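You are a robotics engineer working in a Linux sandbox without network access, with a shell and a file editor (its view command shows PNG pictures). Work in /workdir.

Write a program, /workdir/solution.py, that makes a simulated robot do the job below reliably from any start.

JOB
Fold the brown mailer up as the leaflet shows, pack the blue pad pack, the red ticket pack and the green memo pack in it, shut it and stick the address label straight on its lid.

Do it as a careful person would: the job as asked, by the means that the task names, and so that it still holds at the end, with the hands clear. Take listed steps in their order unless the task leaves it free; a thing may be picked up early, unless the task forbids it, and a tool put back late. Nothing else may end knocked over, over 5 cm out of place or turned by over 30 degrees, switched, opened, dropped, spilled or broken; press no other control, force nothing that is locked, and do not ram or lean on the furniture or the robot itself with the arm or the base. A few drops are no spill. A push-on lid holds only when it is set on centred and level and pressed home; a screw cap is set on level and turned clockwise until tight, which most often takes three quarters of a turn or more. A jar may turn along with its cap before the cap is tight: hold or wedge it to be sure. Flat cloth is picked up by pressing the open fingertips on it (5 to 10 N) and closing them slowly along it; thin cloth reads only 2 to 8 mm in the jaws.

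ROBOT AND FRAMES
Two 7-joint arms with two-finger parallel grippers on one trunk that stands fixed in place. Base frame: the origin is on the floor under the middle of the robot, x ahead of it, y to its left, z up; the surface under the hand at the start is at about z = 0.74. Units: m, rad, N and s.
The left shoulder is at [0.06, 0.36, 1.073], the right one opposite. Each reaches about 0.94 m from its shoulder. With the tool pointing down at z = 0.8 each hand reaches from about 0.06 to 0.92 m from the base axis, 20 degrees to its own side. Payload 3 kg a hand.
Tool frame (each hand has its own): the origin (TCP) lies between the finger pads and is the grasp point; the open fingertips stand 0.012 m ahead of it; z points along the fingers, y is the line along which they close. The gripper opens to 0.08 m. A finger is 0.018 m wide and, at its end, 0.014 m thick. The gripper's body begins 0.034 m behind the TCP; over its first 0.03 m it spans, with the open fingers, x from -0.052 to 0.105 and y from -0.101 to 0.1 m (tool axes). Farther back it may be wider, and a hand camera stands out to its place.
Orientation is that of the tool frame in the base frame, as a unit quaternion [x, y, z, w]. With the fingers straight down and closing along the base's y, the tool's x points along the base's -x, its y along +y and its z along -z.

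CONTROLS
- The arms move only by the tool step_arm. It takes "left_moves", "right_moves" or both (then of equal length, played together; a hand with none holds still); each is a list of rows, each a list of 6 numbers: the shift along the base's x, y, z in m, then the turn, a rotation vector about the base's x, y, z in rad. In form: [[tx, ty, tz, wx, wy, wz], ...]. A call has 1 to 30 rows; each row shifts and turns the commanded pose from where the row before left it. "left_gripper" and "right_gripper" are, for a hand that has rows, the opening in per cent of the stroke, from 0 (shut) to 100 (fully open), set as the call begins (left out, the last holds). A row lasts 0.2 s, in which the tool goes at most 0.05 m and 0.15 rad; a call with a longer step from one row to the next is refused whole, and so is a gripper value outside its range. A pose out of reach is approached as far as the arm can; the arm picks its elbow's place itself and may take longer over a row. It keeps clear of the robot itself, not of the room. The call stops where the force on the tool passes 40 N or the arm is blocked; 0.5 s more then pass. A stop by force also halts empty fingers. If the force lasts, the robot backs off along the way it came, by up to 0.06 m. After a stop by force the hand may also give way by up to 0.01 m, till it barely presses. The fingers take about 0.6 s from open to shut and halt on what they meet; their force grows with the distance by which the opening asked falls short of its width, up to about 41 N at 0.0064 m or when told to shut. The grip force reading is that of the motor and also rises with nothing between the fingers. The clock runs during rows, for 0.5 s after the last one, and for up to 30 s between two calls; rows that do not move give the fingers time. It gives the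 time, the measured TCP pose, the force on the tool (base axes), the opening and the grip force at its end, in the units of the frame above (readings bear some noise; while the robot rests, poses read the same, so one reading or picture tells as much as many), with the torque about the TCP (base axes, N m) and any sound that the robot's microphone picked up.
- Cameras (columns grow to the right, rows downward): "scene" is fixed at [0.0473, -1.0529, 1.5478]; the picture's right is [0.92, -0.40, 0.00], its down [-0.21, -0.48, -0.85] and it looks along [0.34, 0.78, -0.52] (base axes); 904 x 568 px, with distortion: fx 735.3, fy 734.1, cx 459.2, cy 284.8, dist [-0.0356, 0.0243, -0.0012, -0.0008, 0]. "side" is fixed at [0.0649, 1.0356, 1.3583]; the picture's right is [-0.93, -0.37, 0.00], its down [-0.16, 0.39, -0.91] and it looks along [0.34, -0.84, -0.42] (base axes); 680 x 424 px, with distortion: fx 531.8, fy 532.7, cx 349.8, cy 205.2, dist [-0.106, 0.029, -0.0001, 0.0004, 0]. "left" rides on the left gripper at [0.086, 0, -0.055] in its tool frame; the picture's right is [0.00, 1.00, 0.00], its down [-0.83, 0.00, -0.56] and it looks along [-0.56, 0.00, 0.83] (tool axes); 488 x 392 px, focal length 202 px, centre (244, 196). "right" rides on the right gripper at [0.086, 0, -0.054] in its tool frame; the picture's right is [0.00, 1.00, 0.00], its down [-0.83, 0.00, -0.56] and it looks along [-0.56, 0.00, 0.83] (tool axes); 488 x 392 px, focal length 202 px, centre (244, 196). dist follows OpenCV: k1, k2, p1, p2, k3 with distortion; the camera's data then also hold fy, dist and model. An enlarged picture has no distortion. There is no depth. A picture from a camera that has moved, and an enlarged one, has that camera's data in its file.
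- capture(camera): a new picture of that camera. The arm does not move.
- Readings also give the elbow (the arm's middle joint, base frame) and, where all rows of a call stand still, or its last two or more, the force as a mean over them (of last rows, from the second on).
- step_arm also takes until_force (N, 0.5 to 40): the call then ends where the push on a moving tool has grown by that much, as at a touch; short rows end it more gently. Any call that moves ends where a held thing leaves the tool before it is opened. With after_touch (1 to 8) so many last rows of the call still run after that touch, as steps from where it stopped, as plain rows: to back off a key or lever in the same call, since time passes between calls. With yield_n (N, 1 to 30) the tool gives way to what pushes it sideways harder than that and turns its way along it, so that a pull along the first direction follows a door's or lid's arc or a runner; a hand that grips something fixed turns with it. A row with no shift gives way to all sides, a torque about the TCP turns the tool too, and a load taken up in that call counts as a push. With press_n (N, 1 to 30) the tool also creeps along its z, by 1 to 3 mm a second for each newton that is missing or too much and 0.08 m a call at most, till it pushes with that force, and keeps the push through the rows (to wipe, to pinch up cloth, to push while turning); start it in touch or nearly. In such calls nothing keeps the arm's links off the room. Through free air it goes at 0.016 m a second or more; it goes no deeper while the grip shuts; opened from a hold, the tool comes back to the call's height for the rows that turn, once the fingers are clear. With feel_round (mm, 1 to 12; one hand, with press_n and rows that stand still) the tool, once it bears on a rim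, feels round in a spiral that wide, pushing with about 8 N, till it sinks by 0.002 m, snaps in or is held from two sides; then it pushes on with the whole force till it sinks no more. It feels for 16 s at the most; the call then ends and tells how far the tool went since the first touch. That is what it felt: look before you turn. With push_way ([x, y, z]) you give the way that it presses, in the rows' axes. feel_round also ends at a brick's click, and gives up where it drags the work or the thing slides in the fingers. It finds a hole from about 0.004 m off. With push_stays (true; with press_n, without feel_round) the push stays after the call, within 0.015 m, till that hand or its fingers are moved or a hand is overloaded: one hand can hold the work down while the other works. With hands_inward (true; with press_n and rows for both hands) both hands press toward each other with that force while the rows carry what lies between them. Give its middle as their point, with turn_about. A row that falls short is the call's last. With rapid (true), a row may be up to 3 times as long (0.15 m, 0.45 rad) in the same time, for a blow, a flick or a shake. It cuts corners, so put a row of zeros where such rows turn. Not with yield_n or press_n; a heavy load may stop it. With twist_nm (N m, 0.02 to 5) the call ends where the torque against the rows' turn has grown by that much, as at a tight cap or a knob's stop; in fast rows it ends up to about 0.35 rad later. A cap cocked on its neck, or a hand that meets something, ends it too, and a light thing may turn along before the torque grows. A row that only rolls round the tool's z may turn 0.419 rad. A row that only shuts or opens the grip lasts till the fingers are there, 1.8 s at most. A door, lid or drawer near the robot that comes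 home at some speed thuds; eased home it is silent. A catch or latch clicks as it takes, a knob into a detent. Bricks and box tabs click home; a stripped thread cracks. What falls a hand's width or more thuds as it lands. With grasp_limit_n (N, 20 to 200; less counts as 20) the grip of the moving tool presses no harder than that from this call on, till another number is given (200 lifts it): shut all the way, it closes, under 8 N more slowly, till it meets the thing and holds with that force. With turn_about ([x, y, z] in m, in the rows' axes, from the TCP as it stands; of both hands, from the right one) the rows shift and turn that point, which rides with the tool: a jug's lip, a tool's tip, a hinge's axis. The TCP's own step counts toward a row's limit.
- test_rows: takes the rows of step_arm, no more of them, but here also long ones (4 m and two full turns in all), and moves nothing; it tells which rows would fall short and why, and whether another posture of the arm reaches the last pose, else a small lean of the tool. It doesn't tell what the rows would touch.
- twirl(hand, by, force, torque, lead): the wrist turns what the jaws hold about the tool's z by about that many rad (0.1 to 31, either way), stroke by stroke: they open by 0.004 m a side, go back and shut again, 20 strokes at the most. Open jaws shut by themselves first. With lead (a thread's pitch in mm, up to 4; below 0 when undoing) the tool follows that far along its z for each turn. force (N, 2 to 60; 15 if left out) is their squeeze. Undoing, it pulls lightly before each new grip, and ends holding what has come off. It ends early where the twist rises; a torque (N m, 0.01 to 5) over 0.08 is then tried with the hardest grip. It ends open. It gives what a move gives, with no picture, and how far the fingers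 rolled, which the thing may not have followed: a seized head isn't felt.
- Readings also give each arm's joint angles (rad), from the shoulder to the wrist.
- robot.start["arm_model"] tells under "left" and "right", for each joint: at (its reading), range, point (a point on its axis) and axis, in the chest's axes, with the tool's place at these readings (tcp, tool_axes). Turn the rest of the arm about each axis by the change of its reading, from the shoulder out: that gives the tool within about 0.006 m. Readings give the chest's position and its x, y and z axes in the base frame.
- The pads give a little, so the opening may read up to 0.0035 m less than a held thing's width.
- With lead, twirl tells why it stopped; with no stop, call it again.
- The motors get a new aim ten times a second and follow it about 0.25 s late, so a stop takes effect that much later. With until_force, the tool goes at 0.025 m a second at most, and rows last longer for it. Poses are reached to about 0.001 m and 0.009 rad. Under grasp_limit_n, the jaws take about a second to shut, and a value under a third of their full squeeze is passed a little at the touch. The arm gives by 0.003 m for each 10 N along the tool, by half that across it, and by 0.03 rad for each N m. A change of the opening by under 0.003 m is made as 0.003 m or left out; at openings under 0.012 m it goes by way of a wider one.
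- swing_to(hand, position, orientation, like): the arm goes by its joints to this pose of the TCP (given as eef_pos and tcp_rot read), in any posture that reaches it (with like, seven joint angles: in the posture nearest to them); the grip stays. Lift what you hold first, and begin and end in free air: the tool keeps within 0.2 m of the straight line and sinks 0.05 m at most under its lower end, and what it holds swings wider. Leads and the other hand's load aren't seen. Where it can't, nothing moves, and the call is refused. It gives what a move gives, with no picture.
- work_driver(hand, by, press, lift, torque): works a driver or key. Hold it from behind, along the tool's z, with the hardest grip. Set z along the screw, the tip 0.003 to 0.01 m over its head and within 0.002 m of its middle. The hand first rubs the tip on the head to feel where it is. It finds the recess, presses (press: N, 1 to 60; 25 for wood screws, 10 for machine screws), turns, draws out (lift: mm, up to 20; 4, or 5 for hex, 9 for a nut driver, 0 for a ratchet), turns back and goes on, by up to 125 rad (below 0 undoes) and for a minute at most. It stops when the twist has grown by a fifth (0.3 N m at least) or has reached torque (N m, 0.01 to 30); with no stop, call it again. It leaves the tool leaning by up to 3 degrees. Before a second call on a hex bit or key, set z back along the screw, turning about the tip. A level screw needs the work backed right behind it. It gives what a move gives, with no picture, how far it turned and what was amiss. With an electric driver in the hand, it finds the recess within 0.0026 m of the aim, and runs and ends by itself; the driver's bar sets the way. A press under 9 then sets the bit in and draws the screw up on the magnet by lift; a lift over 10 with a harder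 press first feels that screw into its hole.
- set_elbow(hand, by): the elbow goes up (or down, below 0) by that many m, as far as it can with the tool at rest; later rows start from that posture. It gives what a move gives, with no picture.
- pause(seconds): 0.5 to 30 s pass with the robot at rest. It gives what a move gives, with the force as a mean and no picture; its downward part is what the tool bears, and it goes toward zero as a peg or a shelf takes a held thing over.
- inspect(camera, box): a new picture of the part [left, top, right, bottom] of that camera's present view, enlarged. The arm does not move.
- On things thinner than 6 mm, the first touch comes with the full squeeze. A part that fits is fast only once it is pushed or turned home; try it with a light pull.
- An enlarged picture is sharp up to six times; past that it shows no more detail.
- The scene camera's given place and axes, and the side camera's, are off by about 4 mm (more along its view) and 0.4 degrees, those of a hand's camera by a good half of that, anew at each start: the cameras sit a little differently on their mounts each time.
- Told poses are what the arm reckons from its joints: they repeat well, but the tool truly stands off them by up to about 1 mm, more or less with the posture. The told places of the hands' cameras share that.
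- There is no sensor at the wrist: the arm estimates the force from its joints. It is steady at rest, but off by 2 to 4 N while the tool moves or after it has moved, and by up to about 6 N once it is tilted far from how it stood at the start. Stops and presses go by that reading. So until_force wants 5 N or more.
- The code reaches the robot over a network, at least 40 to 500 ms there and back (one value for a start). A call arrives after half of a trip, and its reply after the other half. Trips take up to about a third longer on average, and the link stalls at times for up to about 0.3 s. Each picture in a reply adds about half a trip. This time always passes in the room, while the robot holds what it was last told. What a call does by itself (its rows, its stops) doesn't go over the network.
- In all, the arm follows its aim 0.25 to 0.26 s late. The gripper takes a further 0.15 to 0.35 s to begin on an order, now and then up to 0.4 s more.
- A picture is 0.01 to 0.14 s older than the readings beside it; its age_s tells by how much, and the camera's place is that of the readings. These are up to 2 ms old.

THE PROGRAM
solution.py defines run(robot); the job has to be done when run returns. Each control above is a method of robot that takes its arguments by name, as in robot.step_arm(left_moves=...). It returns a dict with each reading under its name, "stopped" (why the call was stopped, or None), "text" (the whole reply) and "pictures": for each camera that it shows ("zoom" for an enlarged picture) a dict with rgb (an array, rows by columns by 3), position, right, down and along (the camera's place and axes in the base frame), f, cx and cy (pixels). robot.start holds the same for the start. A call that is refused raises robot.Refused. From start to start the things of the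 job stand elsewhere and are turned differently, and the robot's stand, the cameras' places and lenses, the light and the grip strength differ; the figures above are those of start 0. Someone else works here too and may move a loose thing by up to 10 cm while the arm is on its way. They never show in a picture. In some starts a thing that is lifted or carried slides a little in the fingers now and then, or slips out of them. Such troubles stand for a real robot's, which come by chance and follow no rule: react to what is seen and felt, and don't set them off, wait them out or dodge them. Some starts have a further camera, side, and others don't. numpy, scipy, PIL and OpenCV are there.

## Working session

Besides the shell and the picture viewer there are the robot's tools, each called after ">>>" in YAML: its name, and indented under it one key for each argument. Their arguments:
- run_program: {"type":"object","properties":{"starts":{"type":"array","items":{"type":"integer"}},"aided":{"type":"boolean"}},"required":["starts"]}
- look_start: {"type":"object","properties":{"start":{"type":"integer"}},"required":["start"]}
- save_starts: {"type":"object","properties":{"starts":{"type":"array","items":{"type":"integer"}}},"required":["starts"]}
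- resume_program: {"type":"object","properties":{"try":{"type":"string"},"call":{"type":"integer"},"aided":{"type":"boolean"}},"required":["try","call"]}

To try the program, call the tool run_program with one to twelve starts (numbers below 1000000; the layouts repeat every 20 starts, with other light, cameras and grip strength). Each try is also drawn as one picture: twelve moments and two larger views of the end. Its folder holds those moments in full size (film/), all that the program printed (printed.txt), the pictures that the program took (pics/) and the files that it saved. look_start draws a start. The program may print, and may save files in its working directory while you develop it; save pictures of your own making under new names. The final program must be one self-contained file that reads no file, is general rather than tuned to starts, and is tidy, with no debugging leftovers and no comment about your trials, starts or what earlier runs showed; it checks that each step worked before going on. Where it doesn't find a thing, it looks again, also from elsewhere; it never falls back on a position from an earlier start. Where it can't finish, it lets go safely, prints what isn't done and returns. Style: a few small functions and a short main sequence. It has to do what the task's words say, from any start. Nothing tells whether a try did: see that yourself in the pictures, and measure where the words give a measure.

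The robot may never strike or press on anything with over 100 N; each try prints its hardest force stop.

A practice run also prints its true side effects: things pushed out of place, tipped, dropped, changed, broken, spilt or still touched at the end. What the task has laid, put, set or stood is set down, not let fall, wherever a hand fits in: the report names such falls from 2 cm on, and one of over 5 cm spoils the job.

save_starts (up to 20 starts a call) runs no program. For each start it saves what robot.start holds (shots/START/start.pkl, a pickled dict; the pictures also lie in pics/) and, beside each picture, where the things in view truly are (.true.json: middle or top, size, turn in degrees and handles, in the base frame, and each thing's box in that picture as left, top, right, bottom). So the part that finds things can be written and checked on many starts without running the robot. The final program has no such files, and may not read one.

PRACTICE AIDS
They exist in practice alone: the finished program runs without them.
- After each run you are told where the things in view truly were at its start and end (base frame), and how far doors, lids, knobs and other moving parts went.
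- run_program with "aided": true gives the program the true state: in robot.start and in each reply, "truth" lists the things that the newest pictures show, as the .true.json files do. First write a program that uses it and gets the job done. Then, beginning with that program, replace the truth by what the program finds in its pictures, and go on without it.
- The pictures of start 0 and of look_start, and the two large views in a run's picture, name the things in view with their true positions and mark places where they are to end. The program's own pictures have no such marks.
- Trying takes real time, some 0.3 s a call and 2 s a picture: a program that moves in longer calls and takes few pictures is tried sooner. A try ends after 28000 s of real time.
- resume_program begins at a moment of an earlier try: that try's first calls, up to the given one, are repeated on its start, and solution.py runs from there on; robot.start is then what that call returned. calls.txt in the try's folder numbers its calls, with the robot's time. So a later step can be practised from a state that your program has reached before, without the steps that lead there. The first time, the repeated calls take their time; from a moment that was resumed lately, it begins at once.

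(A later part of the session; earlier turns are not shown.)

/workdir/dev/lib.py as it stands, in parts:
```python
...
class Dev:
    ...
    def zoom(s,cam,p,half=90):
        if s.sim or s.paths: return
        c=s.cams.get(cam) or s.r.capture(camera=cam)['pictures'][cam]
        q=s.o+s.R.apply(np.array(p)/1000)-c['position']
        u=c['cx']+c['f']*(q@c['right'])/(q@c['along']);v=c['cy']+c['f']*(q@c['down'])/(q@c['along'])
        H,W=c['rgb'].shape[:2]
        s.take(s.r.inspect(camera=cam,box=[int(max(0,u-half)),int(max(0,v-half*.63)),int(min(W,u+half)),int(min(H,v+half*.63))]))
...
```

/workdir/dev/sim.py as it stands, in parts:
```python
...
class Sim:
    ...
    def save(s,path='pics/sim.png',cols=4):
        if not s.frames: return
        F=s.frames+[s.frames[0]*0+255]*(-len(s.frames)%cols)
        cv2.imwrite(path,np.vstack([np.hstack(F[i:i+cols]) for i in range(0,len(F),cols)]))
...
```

>>> resume_program:
  try: "058_start18"
  call: 482
  aided: true

```text
start 18: the program ran to its end; ended at 982 s after 84 calls; force stops 0; side effects: blue pad pack was let fall 2 cm into its place; picture: runs/059_start18/film.png
truly, at the start (base frame, m): brown mailer middle [0.395, -0.028, 0.741], turned -95.0 degrees; blue pad pack middle [0.601, 0.227, 0.748], turned -161.0 degrees; brown mailer inside top [0.399, -0.029, 0.743], turned -95.0 degrees; red ticket pack middle [0.578, 0.139, 0.748], turned 178.0 degrees; green memo pack middle [0.365, 0.236, 0.748], turned -151.0 degrees; address label middle [0.562, -0.269, 0.816], turned -122.0 degrees; label feeder middle [0.606, -0.298, 0.777], turned -122.0 degrees; brown mailer right lid wing middle [0.558, -0.14, 0.741], turned to 0.0 degrees (shut 90.0, open 0.0); brown mailer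 right back ear middle [0.472, -0.138, 0.741], turned to 0.0 degrees (shut 90.0, open 0.0); brown mailer tuck flap middle [0.648, -0.049, 0.741], turned to -0.0 degrees (shut 90.0, open 0.0); brown mailer lid middle [0.567, -0.043, 0.741], turned to -0.0 degrees (shut 90.0, open 0.0); brown mailer left inner wall middle [0.411, 0.167, 0.741], turned to -0.0 degrees (shut 90.0, open 0.0); brown mailer back wall middle [0.482, -0.036, 0.741], turned to -0.0 degrees (shut 90.0, open 0.0); brown mailer left wall top middle [0.408, 0.129, 0.741], turned to -0.0 degrees (shut 90.0, open 0.0); brown mailer right wall top middle [0.382, -0.186, 0.741], turned to -0.0 degrees (shut 90.0, open 0.0); brown mailer right outer wall middle [0.385, -0.147, 0.741], turned to -0.0 degrees (shut 90.0, open 0.0)
truly, at the end (base frame, m): address label middle [0.454, -0.086, 0.812], turned -90.0 degrees; brown mailer lid middle [0.454, -0.067, 0.81], turned to 91.5 degrees (shut 90.0, open 0.0); brown mailer right wall top middle [0.453, -0.148, 0.813], turned to 84.3 degrees (shut 90.0, open 0.0); brown mailer back wall middle [0.504, -0.068, 0.777], turned to 91.1 degrees (shut 90.0, open 0.0); brown mailer left wall top middle [0.454, 0.013, 0.813], turned to 82.4 degrees (shut 90.0, open 0.0); brown mailer right lid wing middle [0.456, -0.136, 0.784], turned to 96.7 degrees (shut 90.0, open 0.0); brown mailer right inner wall middle [0.453, -0.144, 0.779], turned to 95.1 degrees (shut 90.0, open 0.0); brown mailer right outer wall middle [0.453, -0.151, 0.777], turned to 89.7 degrees (shut 90.0, open 0.0); brown mailer left lid wing middle [0.456, 0.002, 0.784], turned to 94.9 degrees (shut 90.0, open 0.0); brown mailer left inner wall middle [0.454, 0.009, 0.779], turned to 97.0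 degrees (shut 90.0, open 0.0); brown mailer right front ear middle [0.424, -0.147, 0.776], turned to 89.7 degrees (shut 90.0, open 0.0); brown mailer tuck flap middle [0.405, -0.067, 0.776], turned to 88.1 degrees (shut 90.0, open 0.0); brown mailer front wall middle [0.402, -0.067, 0.777], turned to 89.3 degrees (shut 90.0, open 0.0); brown mailer left outer wall middle [0.454, 0.016, 0.777], turned to 89.7 degrees (shut 90.0, open 0.0); brown mailer left front ear middle [0.425, 0.013, 0.776], turned to 89.5 degrees (shut 90.0, open 0.0); label feeder middle [0.608, -0.295, 0.777], turned -125.0 degrees
truly, parts that move: brown mailer right lid wing turns from 90 (shut) to 0 (open) degrees: 0 at the start, 0 to 96.7 on the way, 96.7 at the end; brown mailer right back ear turns from 90 (shut) to 0 (open) degrees: 0 at the start, 0 to 0 on the way, 0 at the end; brown mailer tuck flap turns from 90 (shut) to 0 (open) degrees: -0 at the start, -0 to 88.1 on the way, 88.1 at the end; brown mailer lid turns from 90 (shut) to 0 (open) degrees: -0 at the start, -0 to 91.5 on the way, 91.5 at the end; brown mailer left inner wall turns from 90 (shut) to 0 (open) degrees: -0 at the start, -0 to 97 on the way, 97 at the end; brown mailer back wall turns from 90 (shut) to 0 (open) degrees: -0 at the start, -0 to 91.1 on the way, 91.1 at the end; brown mailer left wall top turns from 90 (shut) to 0 (open) degrees: -0 at the start, -0 to 82.4 on the way, 82.4 at the end; brown mailer right wall top turns from 90 (shut) to 0 (open) degrees: -0 at the start, -0 to 84.3 on the way, 84.3 at the end
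  plan left 1..............0235... 17 [1.66 0.8  0.34]
[887.9] dab: L tip[18.3  4.6 77.9] err[0. 0. 0.] 0.0d F[-0.4 -0.4  0.1] w0.0
[892.4] dab: L tip[ 18.3 -11.6  78.5] err[0. 0. 0.] 0.0d F[0.2 2.9 1.3] w0.0
[896.9] dab: L tip[ 4.5 -0.1 77.4] err[0. 0. 0.] 0.0d F[-1.2 -1.2  0.3] w0.0
[899.5] held: L tip[ 4.6 -0.1 77. ] err[ 0.1  0.  -0.4] 0.3d F[-3.7  0.   9.9] w0.0
  tacked [  1. -22.  80.] -90.0 2 [0.811, 0.83]
  open [  1. -22.  79.] -90.0 2 [0.811, 0.828]
[905.5] away: R tip[-17.2 -53.1  86.6] err[ 0.6 -2.2 -0.5] 0.5d F[-0.2 -0.9 -1. ] w8.5
  away [  1. -22.  79.] -90.0 3 [0.811, 0.827]
[908.5] away: R tip[-23.7 -53.4  95.5] err[ 0.1 -2.5 -0.6] 0.5d F[ 0.1  0.3 -1.3] w8.5
  away [  1. -22.  72.] -90.0 3 [0.811, 0.814]
[913.2] away: R tip[-39.1 -53.4 128.1] err[-0.3 -2.5 -0. ] 0.5d F[-0.1  0.7 -0.4] w8.5
  away [  1. -22.  72.] -90.0 3 [0.811, 0.814]
  free [  1. -22.  72.] -90.0 3 [0.811, 0.814]
[929.4] dab: L tip[ 20.1 -19.9  73.9] err[0. 0. 0.] 0.0d F[-0.1  0.5  0.8] w49.6
[934.8] dab: L tip[  0.5 -19.9  73. ] err[0. 0. 0.] 0.0d F[-0.4  0.5  0.2] w49.6
[940.5] dab: L tip[-20.2 -20.5  72.2] err[0. 0. 0.] 0.0d F[-1.2 -1.   0.1] w49.6
  smooth [  1. -22.  72.] -90.0 3 [0.81, 0.814]
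[947.1] dab: L tip[ 19.7 -20.1  73.9] err[0. 0. 0.] 0.0d F[1.1 0.4 1.1] w18.6
[952.6] dab: L tip[  0.2 -20.2  73. ] err[0. 0. 0.] 0.0d F[-0.8 -0.4  0.7] w18.6
[958.3] dab: L tip[-20.3 -20.2  72. ] err[0. 0. 0.] 0.0d F[ 1.   0.1 -0.1] w18.6
  smooth [  1. -22.  72.] -90.0 3 [0.81, 0.814]
[965.1] dab: L tip[ 20.6 -20.1  73.8] err[0. 0. 0.] 0.0d F[-0.7 -1.2  2.2] w0.0
[970.3] dab: L tip[ -0.1 -20.   72.9] err[0. 0. 0.] 0.0d F[-1.4  1.9  1.3] w0.0
[975.8] dab: L tip[-20.5 -19.4  72. ] err[0. 0. 0.] 0.0d F[-0.4  0.6  1.2] w0.0
  smooth [  1. -22.  72.] -90.0 3 [0.81, 0.814]
  end [  1. -22.  72.] -90.0 3 [0.81, 0.814]
```

```bash
cd /workdir; python - <<'EOF'
from PIL import Image
import glob
fs=sorted(glob.glob('/workdir/runs/059_start18/pics/*zoom.png'))[-5:]
o=Image.new('RGB',(1500,1000))
o.paste(Image.open(fs[2]).resize((750,475)),(0,0)); o.paste(Image.open(fs[3]).resize((620,500)),(780,0)); o.paste(Image.open(fs[4]).resize((620,500)),(0,500))
o.save('/workdir/pics/t.png')
EOF
```

```text
(no output)
```

View /workdir/pics/t.png

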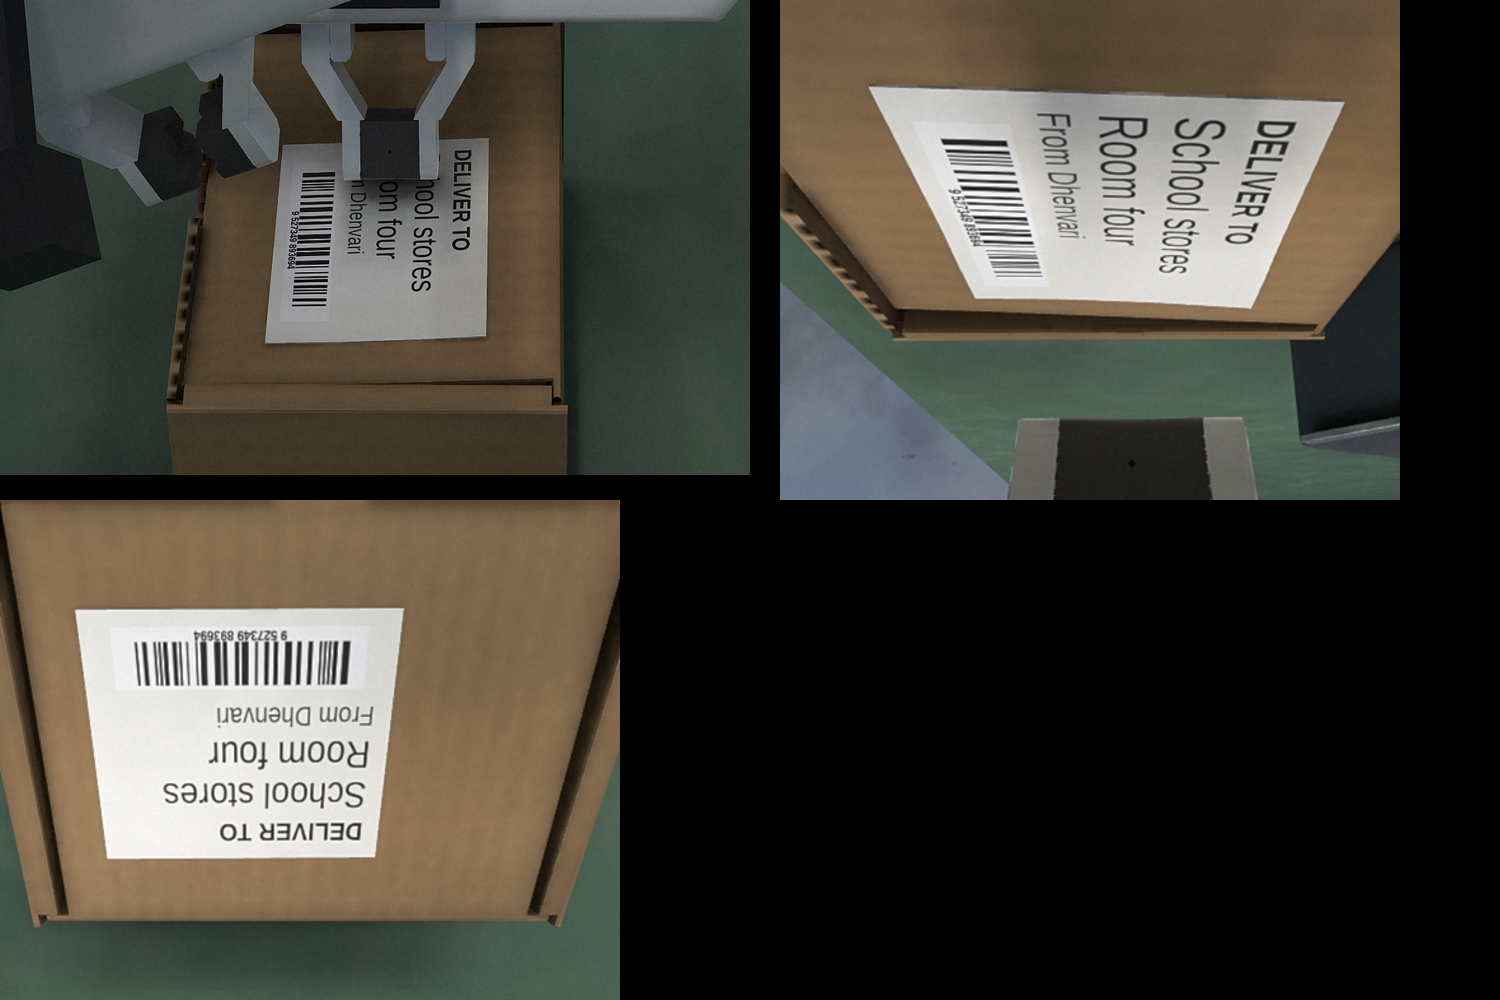

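```bash
cd /workdir && cat dev/layouts.py | head -40; cat dev/tools.py | head -50
```

```text
import json,glob,pickle,sys,numpy as np,cv2
sys.path.insert(0,'dev'); from tools import *
def truth(k):
    t={}
    for f in glob.glob(f'shots/{k}/pics/*.true.json'): t.update({x['name']:x for x in json.load(open(f))['things']})
    return t
if __name__=='__main__':
    tiles=[]
    for k in range(20):
        t=truth(k); m=t['brown mailer']; o=np.array(m['centre'][:2])
        acc=None
        for cam in ('scene','side','left','right'):
            c=load(f'shots/{k}/pics/000_{cam}.png'); im,ok=ortho(c,o,0,(-.22,.42),(-.45,.45),.74,.003)
            hsv=cv2.cvtColor(im,cv2.COLOR_RGB2HSV); good=ok&(hsv[...,1]>50)
            if acc is None: acc=im*ok[...,None]; have=good
            else: put=good&~have; acc[put]=im[put]; have|=good
        cv2.putText(acc,str(k),(3,14),0,.5,(255,255,0),1); tiles.append(acc[:,:,::-1])
    cv2.imwrite('pics/a.png',np.vstack([np.hstack(tiles[i:i+5]) for i in range(0,20,5)]))
import cv2, json, numpy as np
def load(path):
    c=json.load(open(path.replace('.png','.json')))
    c={k:(np.array(v) if isinstance(v,list) else v) for k,v in c.items()}
    c['rgb']=cv2.imread(path)[:,:,::-1].copy()
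    return c
def project(c,P):
    d=np.asarray(P,float)-c['position']
    z=d@c['along']; x=d@c['right']/z; y=d@c['down']/z
    if 'dist' in c:
        k1,k2,p1,p2,k3=c['dist']; r2=x*x+y*y; g=1+k1*r2+k2*r2*r2+k3*r2**3
        x,y=x*g+2*p1*x*y+p2*(r2+2*x*x), y*g+p1*(r2+2*y*y)+2*p2*x*y
    return np.stack([c['cx']+c['f']*x,c['cy']+c.get('fy',c['f'])*y],-1)
def ortho(c,o,ang,ur,vr,z,res):
    u=np.arange(ur[1],ur[0],-res); v=np.arange(vr[1],vr[0],-res)
    U,V=np.meshgrid(u,v,indexing='ij')
    P=np.stack([o[0]+U*np.cos(ang)-V*np.sin(ang),o[1]+U*np.sin(ang)+V*np.cos(ang),U*0+z],-1)
    p=(project(c,P)-0.5).astype(np.float32)
    im=cv2.remap(c['rgb'],p[...,0],p[...,1],cv2.INTER_CUBIC)
    h,w=c['rgb'].shape[:2]
    ok=(p[...,0]>=0)&(p[...,0]<=w-1)&(p[...,1]>=0)&(p[...,1]<=h-1)
    return im,ok
```

```bash
cd /workdir; ls; wc -l dev/*.py
```

```text
dev
mk.sh
pics
runs
shots
simf.sh
solution.py
start0
run042: FULL BOX formed (resume 042 end; box .452,.048 yaw 0). 2nd roll works without holder from the squeeze on
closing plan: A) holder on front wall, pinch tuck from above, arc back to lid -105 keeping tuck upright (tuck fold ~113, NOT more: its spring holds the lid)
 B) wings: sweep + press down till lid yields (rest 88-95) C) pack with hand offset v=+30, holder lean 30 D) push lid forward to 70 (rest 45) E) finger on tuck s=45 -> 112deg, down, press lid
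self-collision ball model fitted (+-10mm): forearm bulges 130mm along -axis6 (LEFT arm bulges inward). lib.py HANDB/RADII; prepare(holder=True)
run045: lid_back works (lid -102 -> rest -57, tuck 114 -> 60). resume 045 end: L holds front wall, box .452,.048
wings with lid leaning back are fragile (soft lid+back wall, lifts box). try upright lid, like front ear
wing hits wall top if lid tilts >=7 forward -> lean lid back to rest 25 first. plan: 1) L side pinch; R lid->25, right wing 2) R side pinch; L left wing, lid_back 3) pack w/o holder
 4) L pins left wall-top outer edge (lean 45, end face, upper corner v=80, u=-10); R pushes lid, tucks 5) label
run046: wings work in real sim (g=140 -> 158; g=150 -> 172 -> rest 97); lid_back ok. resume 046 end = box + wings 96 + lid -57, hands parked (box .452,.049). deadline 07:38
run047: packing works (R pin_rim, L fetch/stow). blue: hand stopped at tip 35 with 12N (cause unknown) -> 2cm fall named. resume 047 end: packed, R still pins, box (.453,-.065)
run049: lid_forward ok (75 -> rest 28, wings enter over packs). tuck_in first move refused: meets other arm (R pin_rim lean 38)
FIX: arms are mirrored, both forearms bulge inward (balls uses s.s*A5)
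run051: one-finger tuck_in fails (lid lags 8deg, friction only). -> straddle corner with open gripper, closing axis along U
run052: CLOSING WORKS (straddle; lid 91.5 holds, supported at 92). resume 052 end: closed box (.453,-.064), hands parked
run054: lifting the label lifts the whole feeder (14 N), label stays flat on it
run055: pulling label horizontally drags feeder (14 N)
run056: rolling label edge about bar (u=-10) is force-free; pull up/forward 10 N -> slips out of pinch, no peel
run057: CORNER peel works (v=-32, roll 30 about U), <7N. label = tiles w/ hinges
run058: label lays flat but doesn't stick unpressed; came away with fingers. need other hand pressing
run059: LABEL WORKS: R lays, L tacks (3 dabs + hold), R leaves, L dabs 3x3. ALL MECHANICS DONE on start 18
   36 dev/arms.py
   88 dev/batch.py
   11 dev/dry.py
    7 dev/e1.py
    6 dev/e2.py
   18 dev/e3.py
   13 dev/e4.py
    5 dev/e5.py
    6 dev/e6.py
   32 dev/e_roll1.py
   27 dev/e_roll2.py
   76 dev/kin.py
   18 dev/layouts.py
  170 dev/lib.py
   29 dev/meet.py
   20 dev/meet2.py
   12 dev/over.py
   21 dev/scan.py
  173 dev/sim.py
  291 dev/steps.py
   22 dev/tools.py
 1081 total
```

```bash
cd /workdir; cat dev/lib.py
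```

```text
import numpy as np, json, pickle
from scipy.spatial.transform import Rotation as Rot, Slerp
np.set_printoptions(precision=1,suppress=True,linewidth=200)
TABLE=0.74
def unit(v):
    v=np.array(v,float); return v/np.linalg.norm(v)
def rad(d): return np.radians(d)
BODY=np.array([(x,y,z) for x,y,z in [(sx*a,sy*b,c) for sx in(-1,1) for sy in(-1,1) for a,b,c in((14,96,-34),(20,102,-42),(30,104,-105))]]
  +[(-52,y,z) for y in(-25,25) for z in(-44,-84)]+[(x,y,z) for y in(-15,15) for x,z in((90,-47),(106,-66))])/1000
def lowest(p,M): return (p+M.apply(BODY))[:,2].min()-TABLE
class Dev:
    def __init__(s,robot):
        s.r=robot; s.sim=type(robot).__name__=='Sim'; s.view={}; s.free=False; s.strict=not s.sim; s.cams={}; s.last=robot.start; s.T={}; s.cmd={}; s.paths=None; s.quiet=()
        s.kin={h:Kin(robot.start if 'arm_model' in robot.start else MODEL,h) for h in ('left','right')}
        s.take(robot.start)
        if 'left_eef_pos' not in robot.start or robot.start['time_s']>0:
            s.take(robot.pause(seconds=0.5)); s.take(robot.capture(camera='scene'))
        for h in ('left','right'): s.sync(h)
    def sync(s,h):
        if not s.paths: s.cmd[h]=(np.array(s.last[h+'_eef_pos']),Rot.from_quat(s.last[h+'_tcp_rot']))
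    def take(s,r):
        if 'left_eef_pos' in r: s.last=r
        s.cams.update(r.get('pictures') or {})
        s.fresh={t['name']:t for t in r.get('truth') or []}
        s.T.update(s.fresh)
        return r
    def frame(s,o=None,yaw=None):
        if o is None:
            m=s.T['brown mailer']; o=m['centre']; yaw=m['yaw']
        s.o=np.array([o[0],o[1],TABLE]); s.R=Rot.from_rotvec([0,0,rad(yaw+90)])
        s.yaw=yaw
    def pose(s,p,z=(0,0,-1),x=(-1,0,0),at=(0,0,12)):
        z=unit(z); x=np.array(x,float); x=unit(x-z*(x@z))
        M=s.R*Rot.from_matrix(np.c_[x,np.cross(z,x),z])
        return s.o+s.R.apply(np.array(p)/1000)-M.apply(np.array(at)/1000),M
    def tip(s,h,at=(0,0,12)):
        M=Rot.from_quat(s.last[h+'_tcp_rot'])
        return s.R.inv().apply(np.array(s.last[h+'_eef_pos'])+M.apply(np.array(at)/1000)-s.o)*1000
    def force(s,h): return s.R.inv().apply(s.last[h+'_force'])
    def move(s,left=None,right=None,step=30,turn=0.12,lg=None,rg=None,wait=0,tag='',**kw):
        ways={h:(w if isinstance(w,list) else [w]) for h,w in (('left',left),('right',right)) if w is not None}
        if s.paths:
            for h,w in ways.items(): s.paths[h]+=w; s.cmd[h]=w[-1]
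            return
        n=max(len(w) for w in ways.values())
        rows={h:[] for h in ways}
        for i in range(n):
            d={}
            for h,w in ways.items():
                p,M=w[min(i,len(w)-1)]; p0,M0=s.cmd[h]
                assert lowest(p,M)>0.004 or s.free,('body low',h,tag,lowest(p,M))
                d[h]=np.r_[p-p0,(M*M0.inv()).as_rotvec()]; s.cmd[h]=(p,M)
            k=int(max(max(np.linalg.norm(x[:3])*1000/step,np.linalg.norm(x[3:])/turn) for x in d.values()))+1
            for h in ways: rows[h]+=[list(d[h]/k)]*k
        for h in ways: rows[h]+=[[0]*6]*wait
        N=len(next(iter(rows.values())))
        for i in range(0,N,30):
            a={h+'_moves':rows[h][i:i+30] for h in ways}
            if lg is not None and i==0: a['left_gripper']=lg
            if rg is not None and i==0: a['right_gripper']=rg
            r=s.take(s.r.step_arm(**a,**kw))
            if 'out of reach' in r['text']:
                print('  SHORT',tag,[l for l in r['text'].split('\n') if 'out of reach' in l])
                if s.strict: raise RuntimeError('short')
                for h in ways: s.sync(h)
                break
            if r['stopped']:
                'as much as was asked' in r['stopped'] or print('  STOPPED',r['stopped'][:120])
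                goal={h:s.cmd[h] for h in ways}
                for h in ways: s.sync(h)
                if 'left the tool' in r['stopped']: return s.move(**goal,step=step,turn=turn,wait=wait,tag=tag,**kw)
                if s.strict and 'as much as' not in r['stopped']: s.show('stop'); raise RuntimeError('stop')
                break
        if tag: s.show(tag,ways)
        return r
    def show(s,tag,hands=('left','right')):
        out=f"[{s.last['time_s']:.1f}] {tag}:"
        for h in hands:
            e=s.R.inv().apply(np.array(s.last[h+'_eef_pos'])-s.cmd[h][0])*1000
            a=np.degrees((Rot.from_quat(s.last[h+'_tcp_rot'])*s.cmd[h][1].inv()).magnitude())
            out+=f" {h[0].upper()} tip{s.tip(h)} err{e} {a:.1f}d F{s.force(h)} w{s.last[h+'_gripper_width']*1000:.1f}"
        print(out)
        for l in s.last['text'].split('\n'):
            if not l.startswith(('time_s','left_','right_','chest','left joints','right joints','stops so far','stopped in','left hand out','right hand out')): print('     ',l)
    def angles(s,cams=("scene",),tag="",only=""):
        if tag.split(" ")[0] in s.quiet: return
        if s.paths: return
        F={}
        for c in cams:
            if c=='side' and not s.sim and 'side' not in s.cams: continue
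            s.take(s.r.capture(camera=c)); F.update(s.fresh)
        m=F.get('brown mailer')
        o=''
        if m:
            q=s.R.inv().apply(np.array(m['centre'])-s.o)*1000
            o=f"@{q[0]:.0f},{q[1]:.0f},{q[2]:.0f},{m['yaw']-s.yaw:.0f}d t{m['tilt']}"
        sh=lambda n:n[13:].replace('left ','l').replace('right ','r').replace(' wall','').replace('wall ','').replace('lid wing','wing').replace(' flap','').replace('front ear','fe').replace('back ear','be')
        A=' '.join(f"{sh(n)}={t['now']:.0f}" for n,t in sorted(F.items()) if 'now' in t and abs(t['now'])>2.5 and (not only or sh(n) in only.split()))
        print(f' {tag}',o,A,'|',s.r.contacts() if s.sim else '')
        if s.sim and s.view: s.r.snap(tag,**s.view)
    def zoom(s,cam,p,half=90):
        if s.sim or s.paths: return
        c=s.cams.get(cam) or s.r.capture(camera=cam)['pictures'][cam]
        q=s.o+s.R.apply(np.array(p)/1000)-c['position']
        u=c['cx']+c['f']*(q@c['right'])/(q@c['along']);v=c['cy']+c['f']*(q@c['down'])/(q@c['along'])
        H,W=c['rgb'].shape[:2]
        s.take(s.r.inspect(camera=cam,box=[int(max(0,u-half)),int(max(0,v-half*.63)),int(min(W,u+half)),int(min(H,v+half*.63))]))
    def unpin(s,h,up=40):
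        p,M=s.cmd[h]; s.move(**{h:(p+(0,0,up/1000),M)},step=10,wait=1); s.sync(h)
    def pin(s,h,p,z,x,n=25):
        p=np.array(p,float)
        s.move(**{h:s.pose(p+(0,0,60),z,x)})
        s.move(**{h:s.pose(p+(0,0,14),z,x)},step=15)
        s.move(**{h:s.pose(p,z,x)},until_force=6,step=2)
        s.move(**{h:s.cmd[h]},wait=8,press_n=n,push_way=[0,0,-1],push_stays=True)
def e(a): return np.array([np.cos(rad(a)),np.sin(rad(a))])
def pt(a,b,s,off=1.5): return np.array([83.2,1.5])+71.1*e(a)+6.7*e((a+b)/2)+s*e(b)+off*e(b-90)

MODEL={'arm_model': {'left': {'at': [0.15481, 0.03805, 0.10123, 2.13244, -0.00471, 0.97162, 0.25918], 'range': [[-2.86234, 2.86234], [-1.72788, 1.72788], [-2.86234, 2.86234], [0.10472, 3.03687], [-2.86234, 2.86234], [-0.57596, 3.12414], [-3.64774, 2.07694]], 'point': [[0.06, 0.36, 0.0], [0.06, 0.36, 0.0], [0.0719, 0.3581, 0.3158], [0.1516, 0.3373, 0.3126], [0.5032, 0.2447, 0.1641], [0.5032, 0.2447, 0.1641], [0.5883, 0.2222, 0.0571]], 'axis': [[0.0, 0.0, -1.0], [0.1541, 0.9881, 0.0], [-0.0376, 0.0059, -0.9993], [0.2531, 0.9674, -0.0038], [-0.7982, 0.2111, 0.5642], [0.2557, 0.9668, 0.0], [0.0003, -0.0001, 1.0]], 'slides': [False, False, False, False, False, False, False], 'tcp': [0.5883, 0.2222, -0.0429], 'tool_axes': [[-1.0, -0.0005, 0.0003], [-0.0005, 1.0, 0.0001], [-0.0003, 0.0001, -1.0]]}, 'right': {'at': [0.21694, -0.1878, 0.09128, 2.39843, 0.02059, 0.93044, 0.29444], 'range': [[-2.86234, 2.86234], [-1.72788, 1.72788], [-2.86234, 2.86234], [0.10472, 3.03687], [-2.86234, 2.86234], [-0.57596, 3.12414], [-3.64774, 2.07694]], 'point': [[0.06, -0.36, 0.0], [0.06, -0.36, 0.0], [0.0024, -0.3727, 0.3104], [0.0796, -0.348, 0.3258], [0.4209, -0.2428, 0.1624], [0.4209, -0.2428, 0.1624], [0.5051, -0.2174, 0.0554]], 'axis': [[0.0, 0.0, 1.0], [-0.2152, 0.9766,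 0.0], [-0.1823, -0.0402, 0.9824], [-0.3018, 0.9532, -0.017], [0.7673, 0.2323, -0.5977], [-0.2901, 0.957, -0.0005], [-0.0001, -0.0006, -1.0]], 'slides': [False, False, False, False, False, False, False], 'tcp': [0.5051, -0.2174, -0.0446], 'tool_axes': [[-1.0, 0.0002, 0.0001], [0.0002, 1.0, -0.0006], [-0.0001, -0.0006, -1.0]]}}, 'chest position': [0, 0, 1.0731]}
class Kin:
    def __init__(s,start,h):
        m=start['arm_model'][h]; ch=np.array(start['chest position']); s.s=1 if h=='left' else -1
        s.q0=np.array(m['at']); s.lim=np.array(m['range']); s.P=np.array(m['point'])+ch
        s.A=np.array([unit(a) for a in m['axis']]); s.tcp=np.array(m['tcp'])+ch; s.M=np.array(m['tool_axes']).T
        s.K=np.array([np.cross(np.eye(3),a) for a in s.A]); s.K2=s.K@s.K
    def fk(s,q):
        N=len(q); t=(q-s.q0)[:,:,None,None]; Rs=np.eye(3)+np.sin(t)*s.K+(1-np.cos(t))*s.K2
        R=np.tile(np.eye(3),(N,1,1)); t=np.zeros((N,3)); P=np.empty((N,7,3)); A=np.empty((N,7,3))
        for i in range(7):
            P[:,i]=R@s.P[i]+t; A[:,i]=R@s.A[i]; R=R@Rs[:,i]; t=P[:,i]-R@s.P[i]
        return R@s.tcp+t,R@s.M,P,A
    def step(s,q,p,M,q1=None):
        x,R,P,A=s.fk(q); e=np.c_[p-x,Rot.from_matrix(M@R.transpose(0,2,1)).as_rotvec()*.2]
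        J=np.concatenate([np.cross(A,x[:,None]-P),A*.2],2).transpose(0,2,1)
        Ji=J.transpose(0,2,1)@np.linalg.inv(J@J.transpose(0,2,1)+1e-5*np.eye(6)); dq=(Ji@e[...,None])[...,0]
        if q1 is not None: dq+=(np.eye(7)-Ji@J)[:,:,0]*(q1-q[:,0])[:,None]
        return q+dq*np.minimum(1,.3/(np.abs(dq).max(1,keepdims=True)+1e-9)),P,J
    def postures(s,now,p,M):
        b=-np.arctan2(*(p-s.P[0])[1::-1]); q1=b-s.s*np.arange(-1.25,1.26,.125); q=np.tile(now,(len(q1),1))
        for k in range(63): q=s.step(q,p,M.as_matrix(),q1 if k<60 else None)[0]
        return q
    def balls(s,q):
        x,R,P,A=s.fk(q); w=P[:,4]; u=(P[:,3]-w)/.395
        return np.concatenate([np.stack([w-.075*s.s*A[:,5],w-.06*s.s*A[:,5]+.12*u,w+.22*u,P[:,3],w],1),x[:,None]+(R@HANDB.T).transpose(0,2,1)],1)
    def rate(s,q,path,room):
        worst=np.full((3,len(q)),9.); Q=[]
        for (p0,M0),(p,M) in zip(path,path[1:]):
            w=(M*M0.inv()).as_rotvec(); n=int(max(np.linalg.norm(p-p0)/.015,np.linalg.norm(w)/.05))+1
            for k in range(1,n+1):
                q,P,J=s.step(q,p0+(p-p0)*k/n,(Rot.from_rotvec(w*k/n)*M0).as_matrix())
                worst=np.minimum(worst,[np.minimum(q-s.lim[:,0],s.lim[:,1]-q).min(1)/.3,np.linalg.svd(J,compute_uv=False)[:,-1]/.06,room(s.balls(q))])
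        return worst
HANDB=np.array([(0,0,-250),(0,0,-185),(0,0,-135)]+[(0,y,z) for y in(-84,-30,30,84) for z in(-85,-57)]+[(92,0,-64),(-32,0,-63)])/1000
RADII=np.array([56,45,58,70,50,46,47,42]+[22]*8+[20,24])/1000
def gaps(a,b): return np.linalg.norm(a[:,:,None]-b[:,None],axis=3)-RADII[:,None]-RADII
def prepare(d,hands,fn,holder=False):
    "rehearse fn, then put each of the hands in the posture that suits it best"
    keep=(dict(d.cmd),d.o,d.R); d.paths={h:[d.cmd[h]] for h in SIDE}; fn(); paths=d.paths; d.paths=None; d.cmd,d.o,d.R=keep
    if d.sim: return
    for h in hands.split():
        K=d.kin[h]; p,M=d.cmd[h]; now=np.array(d.last[h+'_joint angles']); q=np.r_[K.postures(now,p,M),now[None]]
        other=d.kin[OTHER[h]].balls(np.array([d.last[OTHER[h]+'_joint angles']]))
        if holder: room=lambda B:((K.s*(B[:,:5]-d.o)@d.R.apply(V))-RADII[:5]).min(1)/.12
        else: room=lambda B:(np.minimum(gaps(B,other)[:,:5].min((1,2)),gaps(B,other)[:,:,:5].min((1,2)))-.01)/.06
        W=K.rate(q,paths[h],room); sc=np.minimum(W.min(0),1)+.05*np.minimum(W,2).mean(0)
        rob=np.minimum(sc[1:-2],np.minimum(sc[:-3],sc[2:-1])); k=rob.argmax()+1
        stay=sc[-1]>min(rob.max(),1)-.05 and rob[np.abs(q[1:-2]-now).max(1).argmin()]>min(rob.max(),1)-.15
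        print('  plan',h,''.join('.' if x<0 else str(min(9,int(x*10))) for x in sc),'stay' if stay else k,np.array2string(W[:,-1 if stay else k],precision=2))
        if not stay: d.take(d.r.swing_to(hand=h,position=list(p),orientation=list(M.as_quat()),like=list(q[k]))); d.sync(h)
def perform(d,hands,fn,**k): prepare(d,hands,fn,**k); fn()
```

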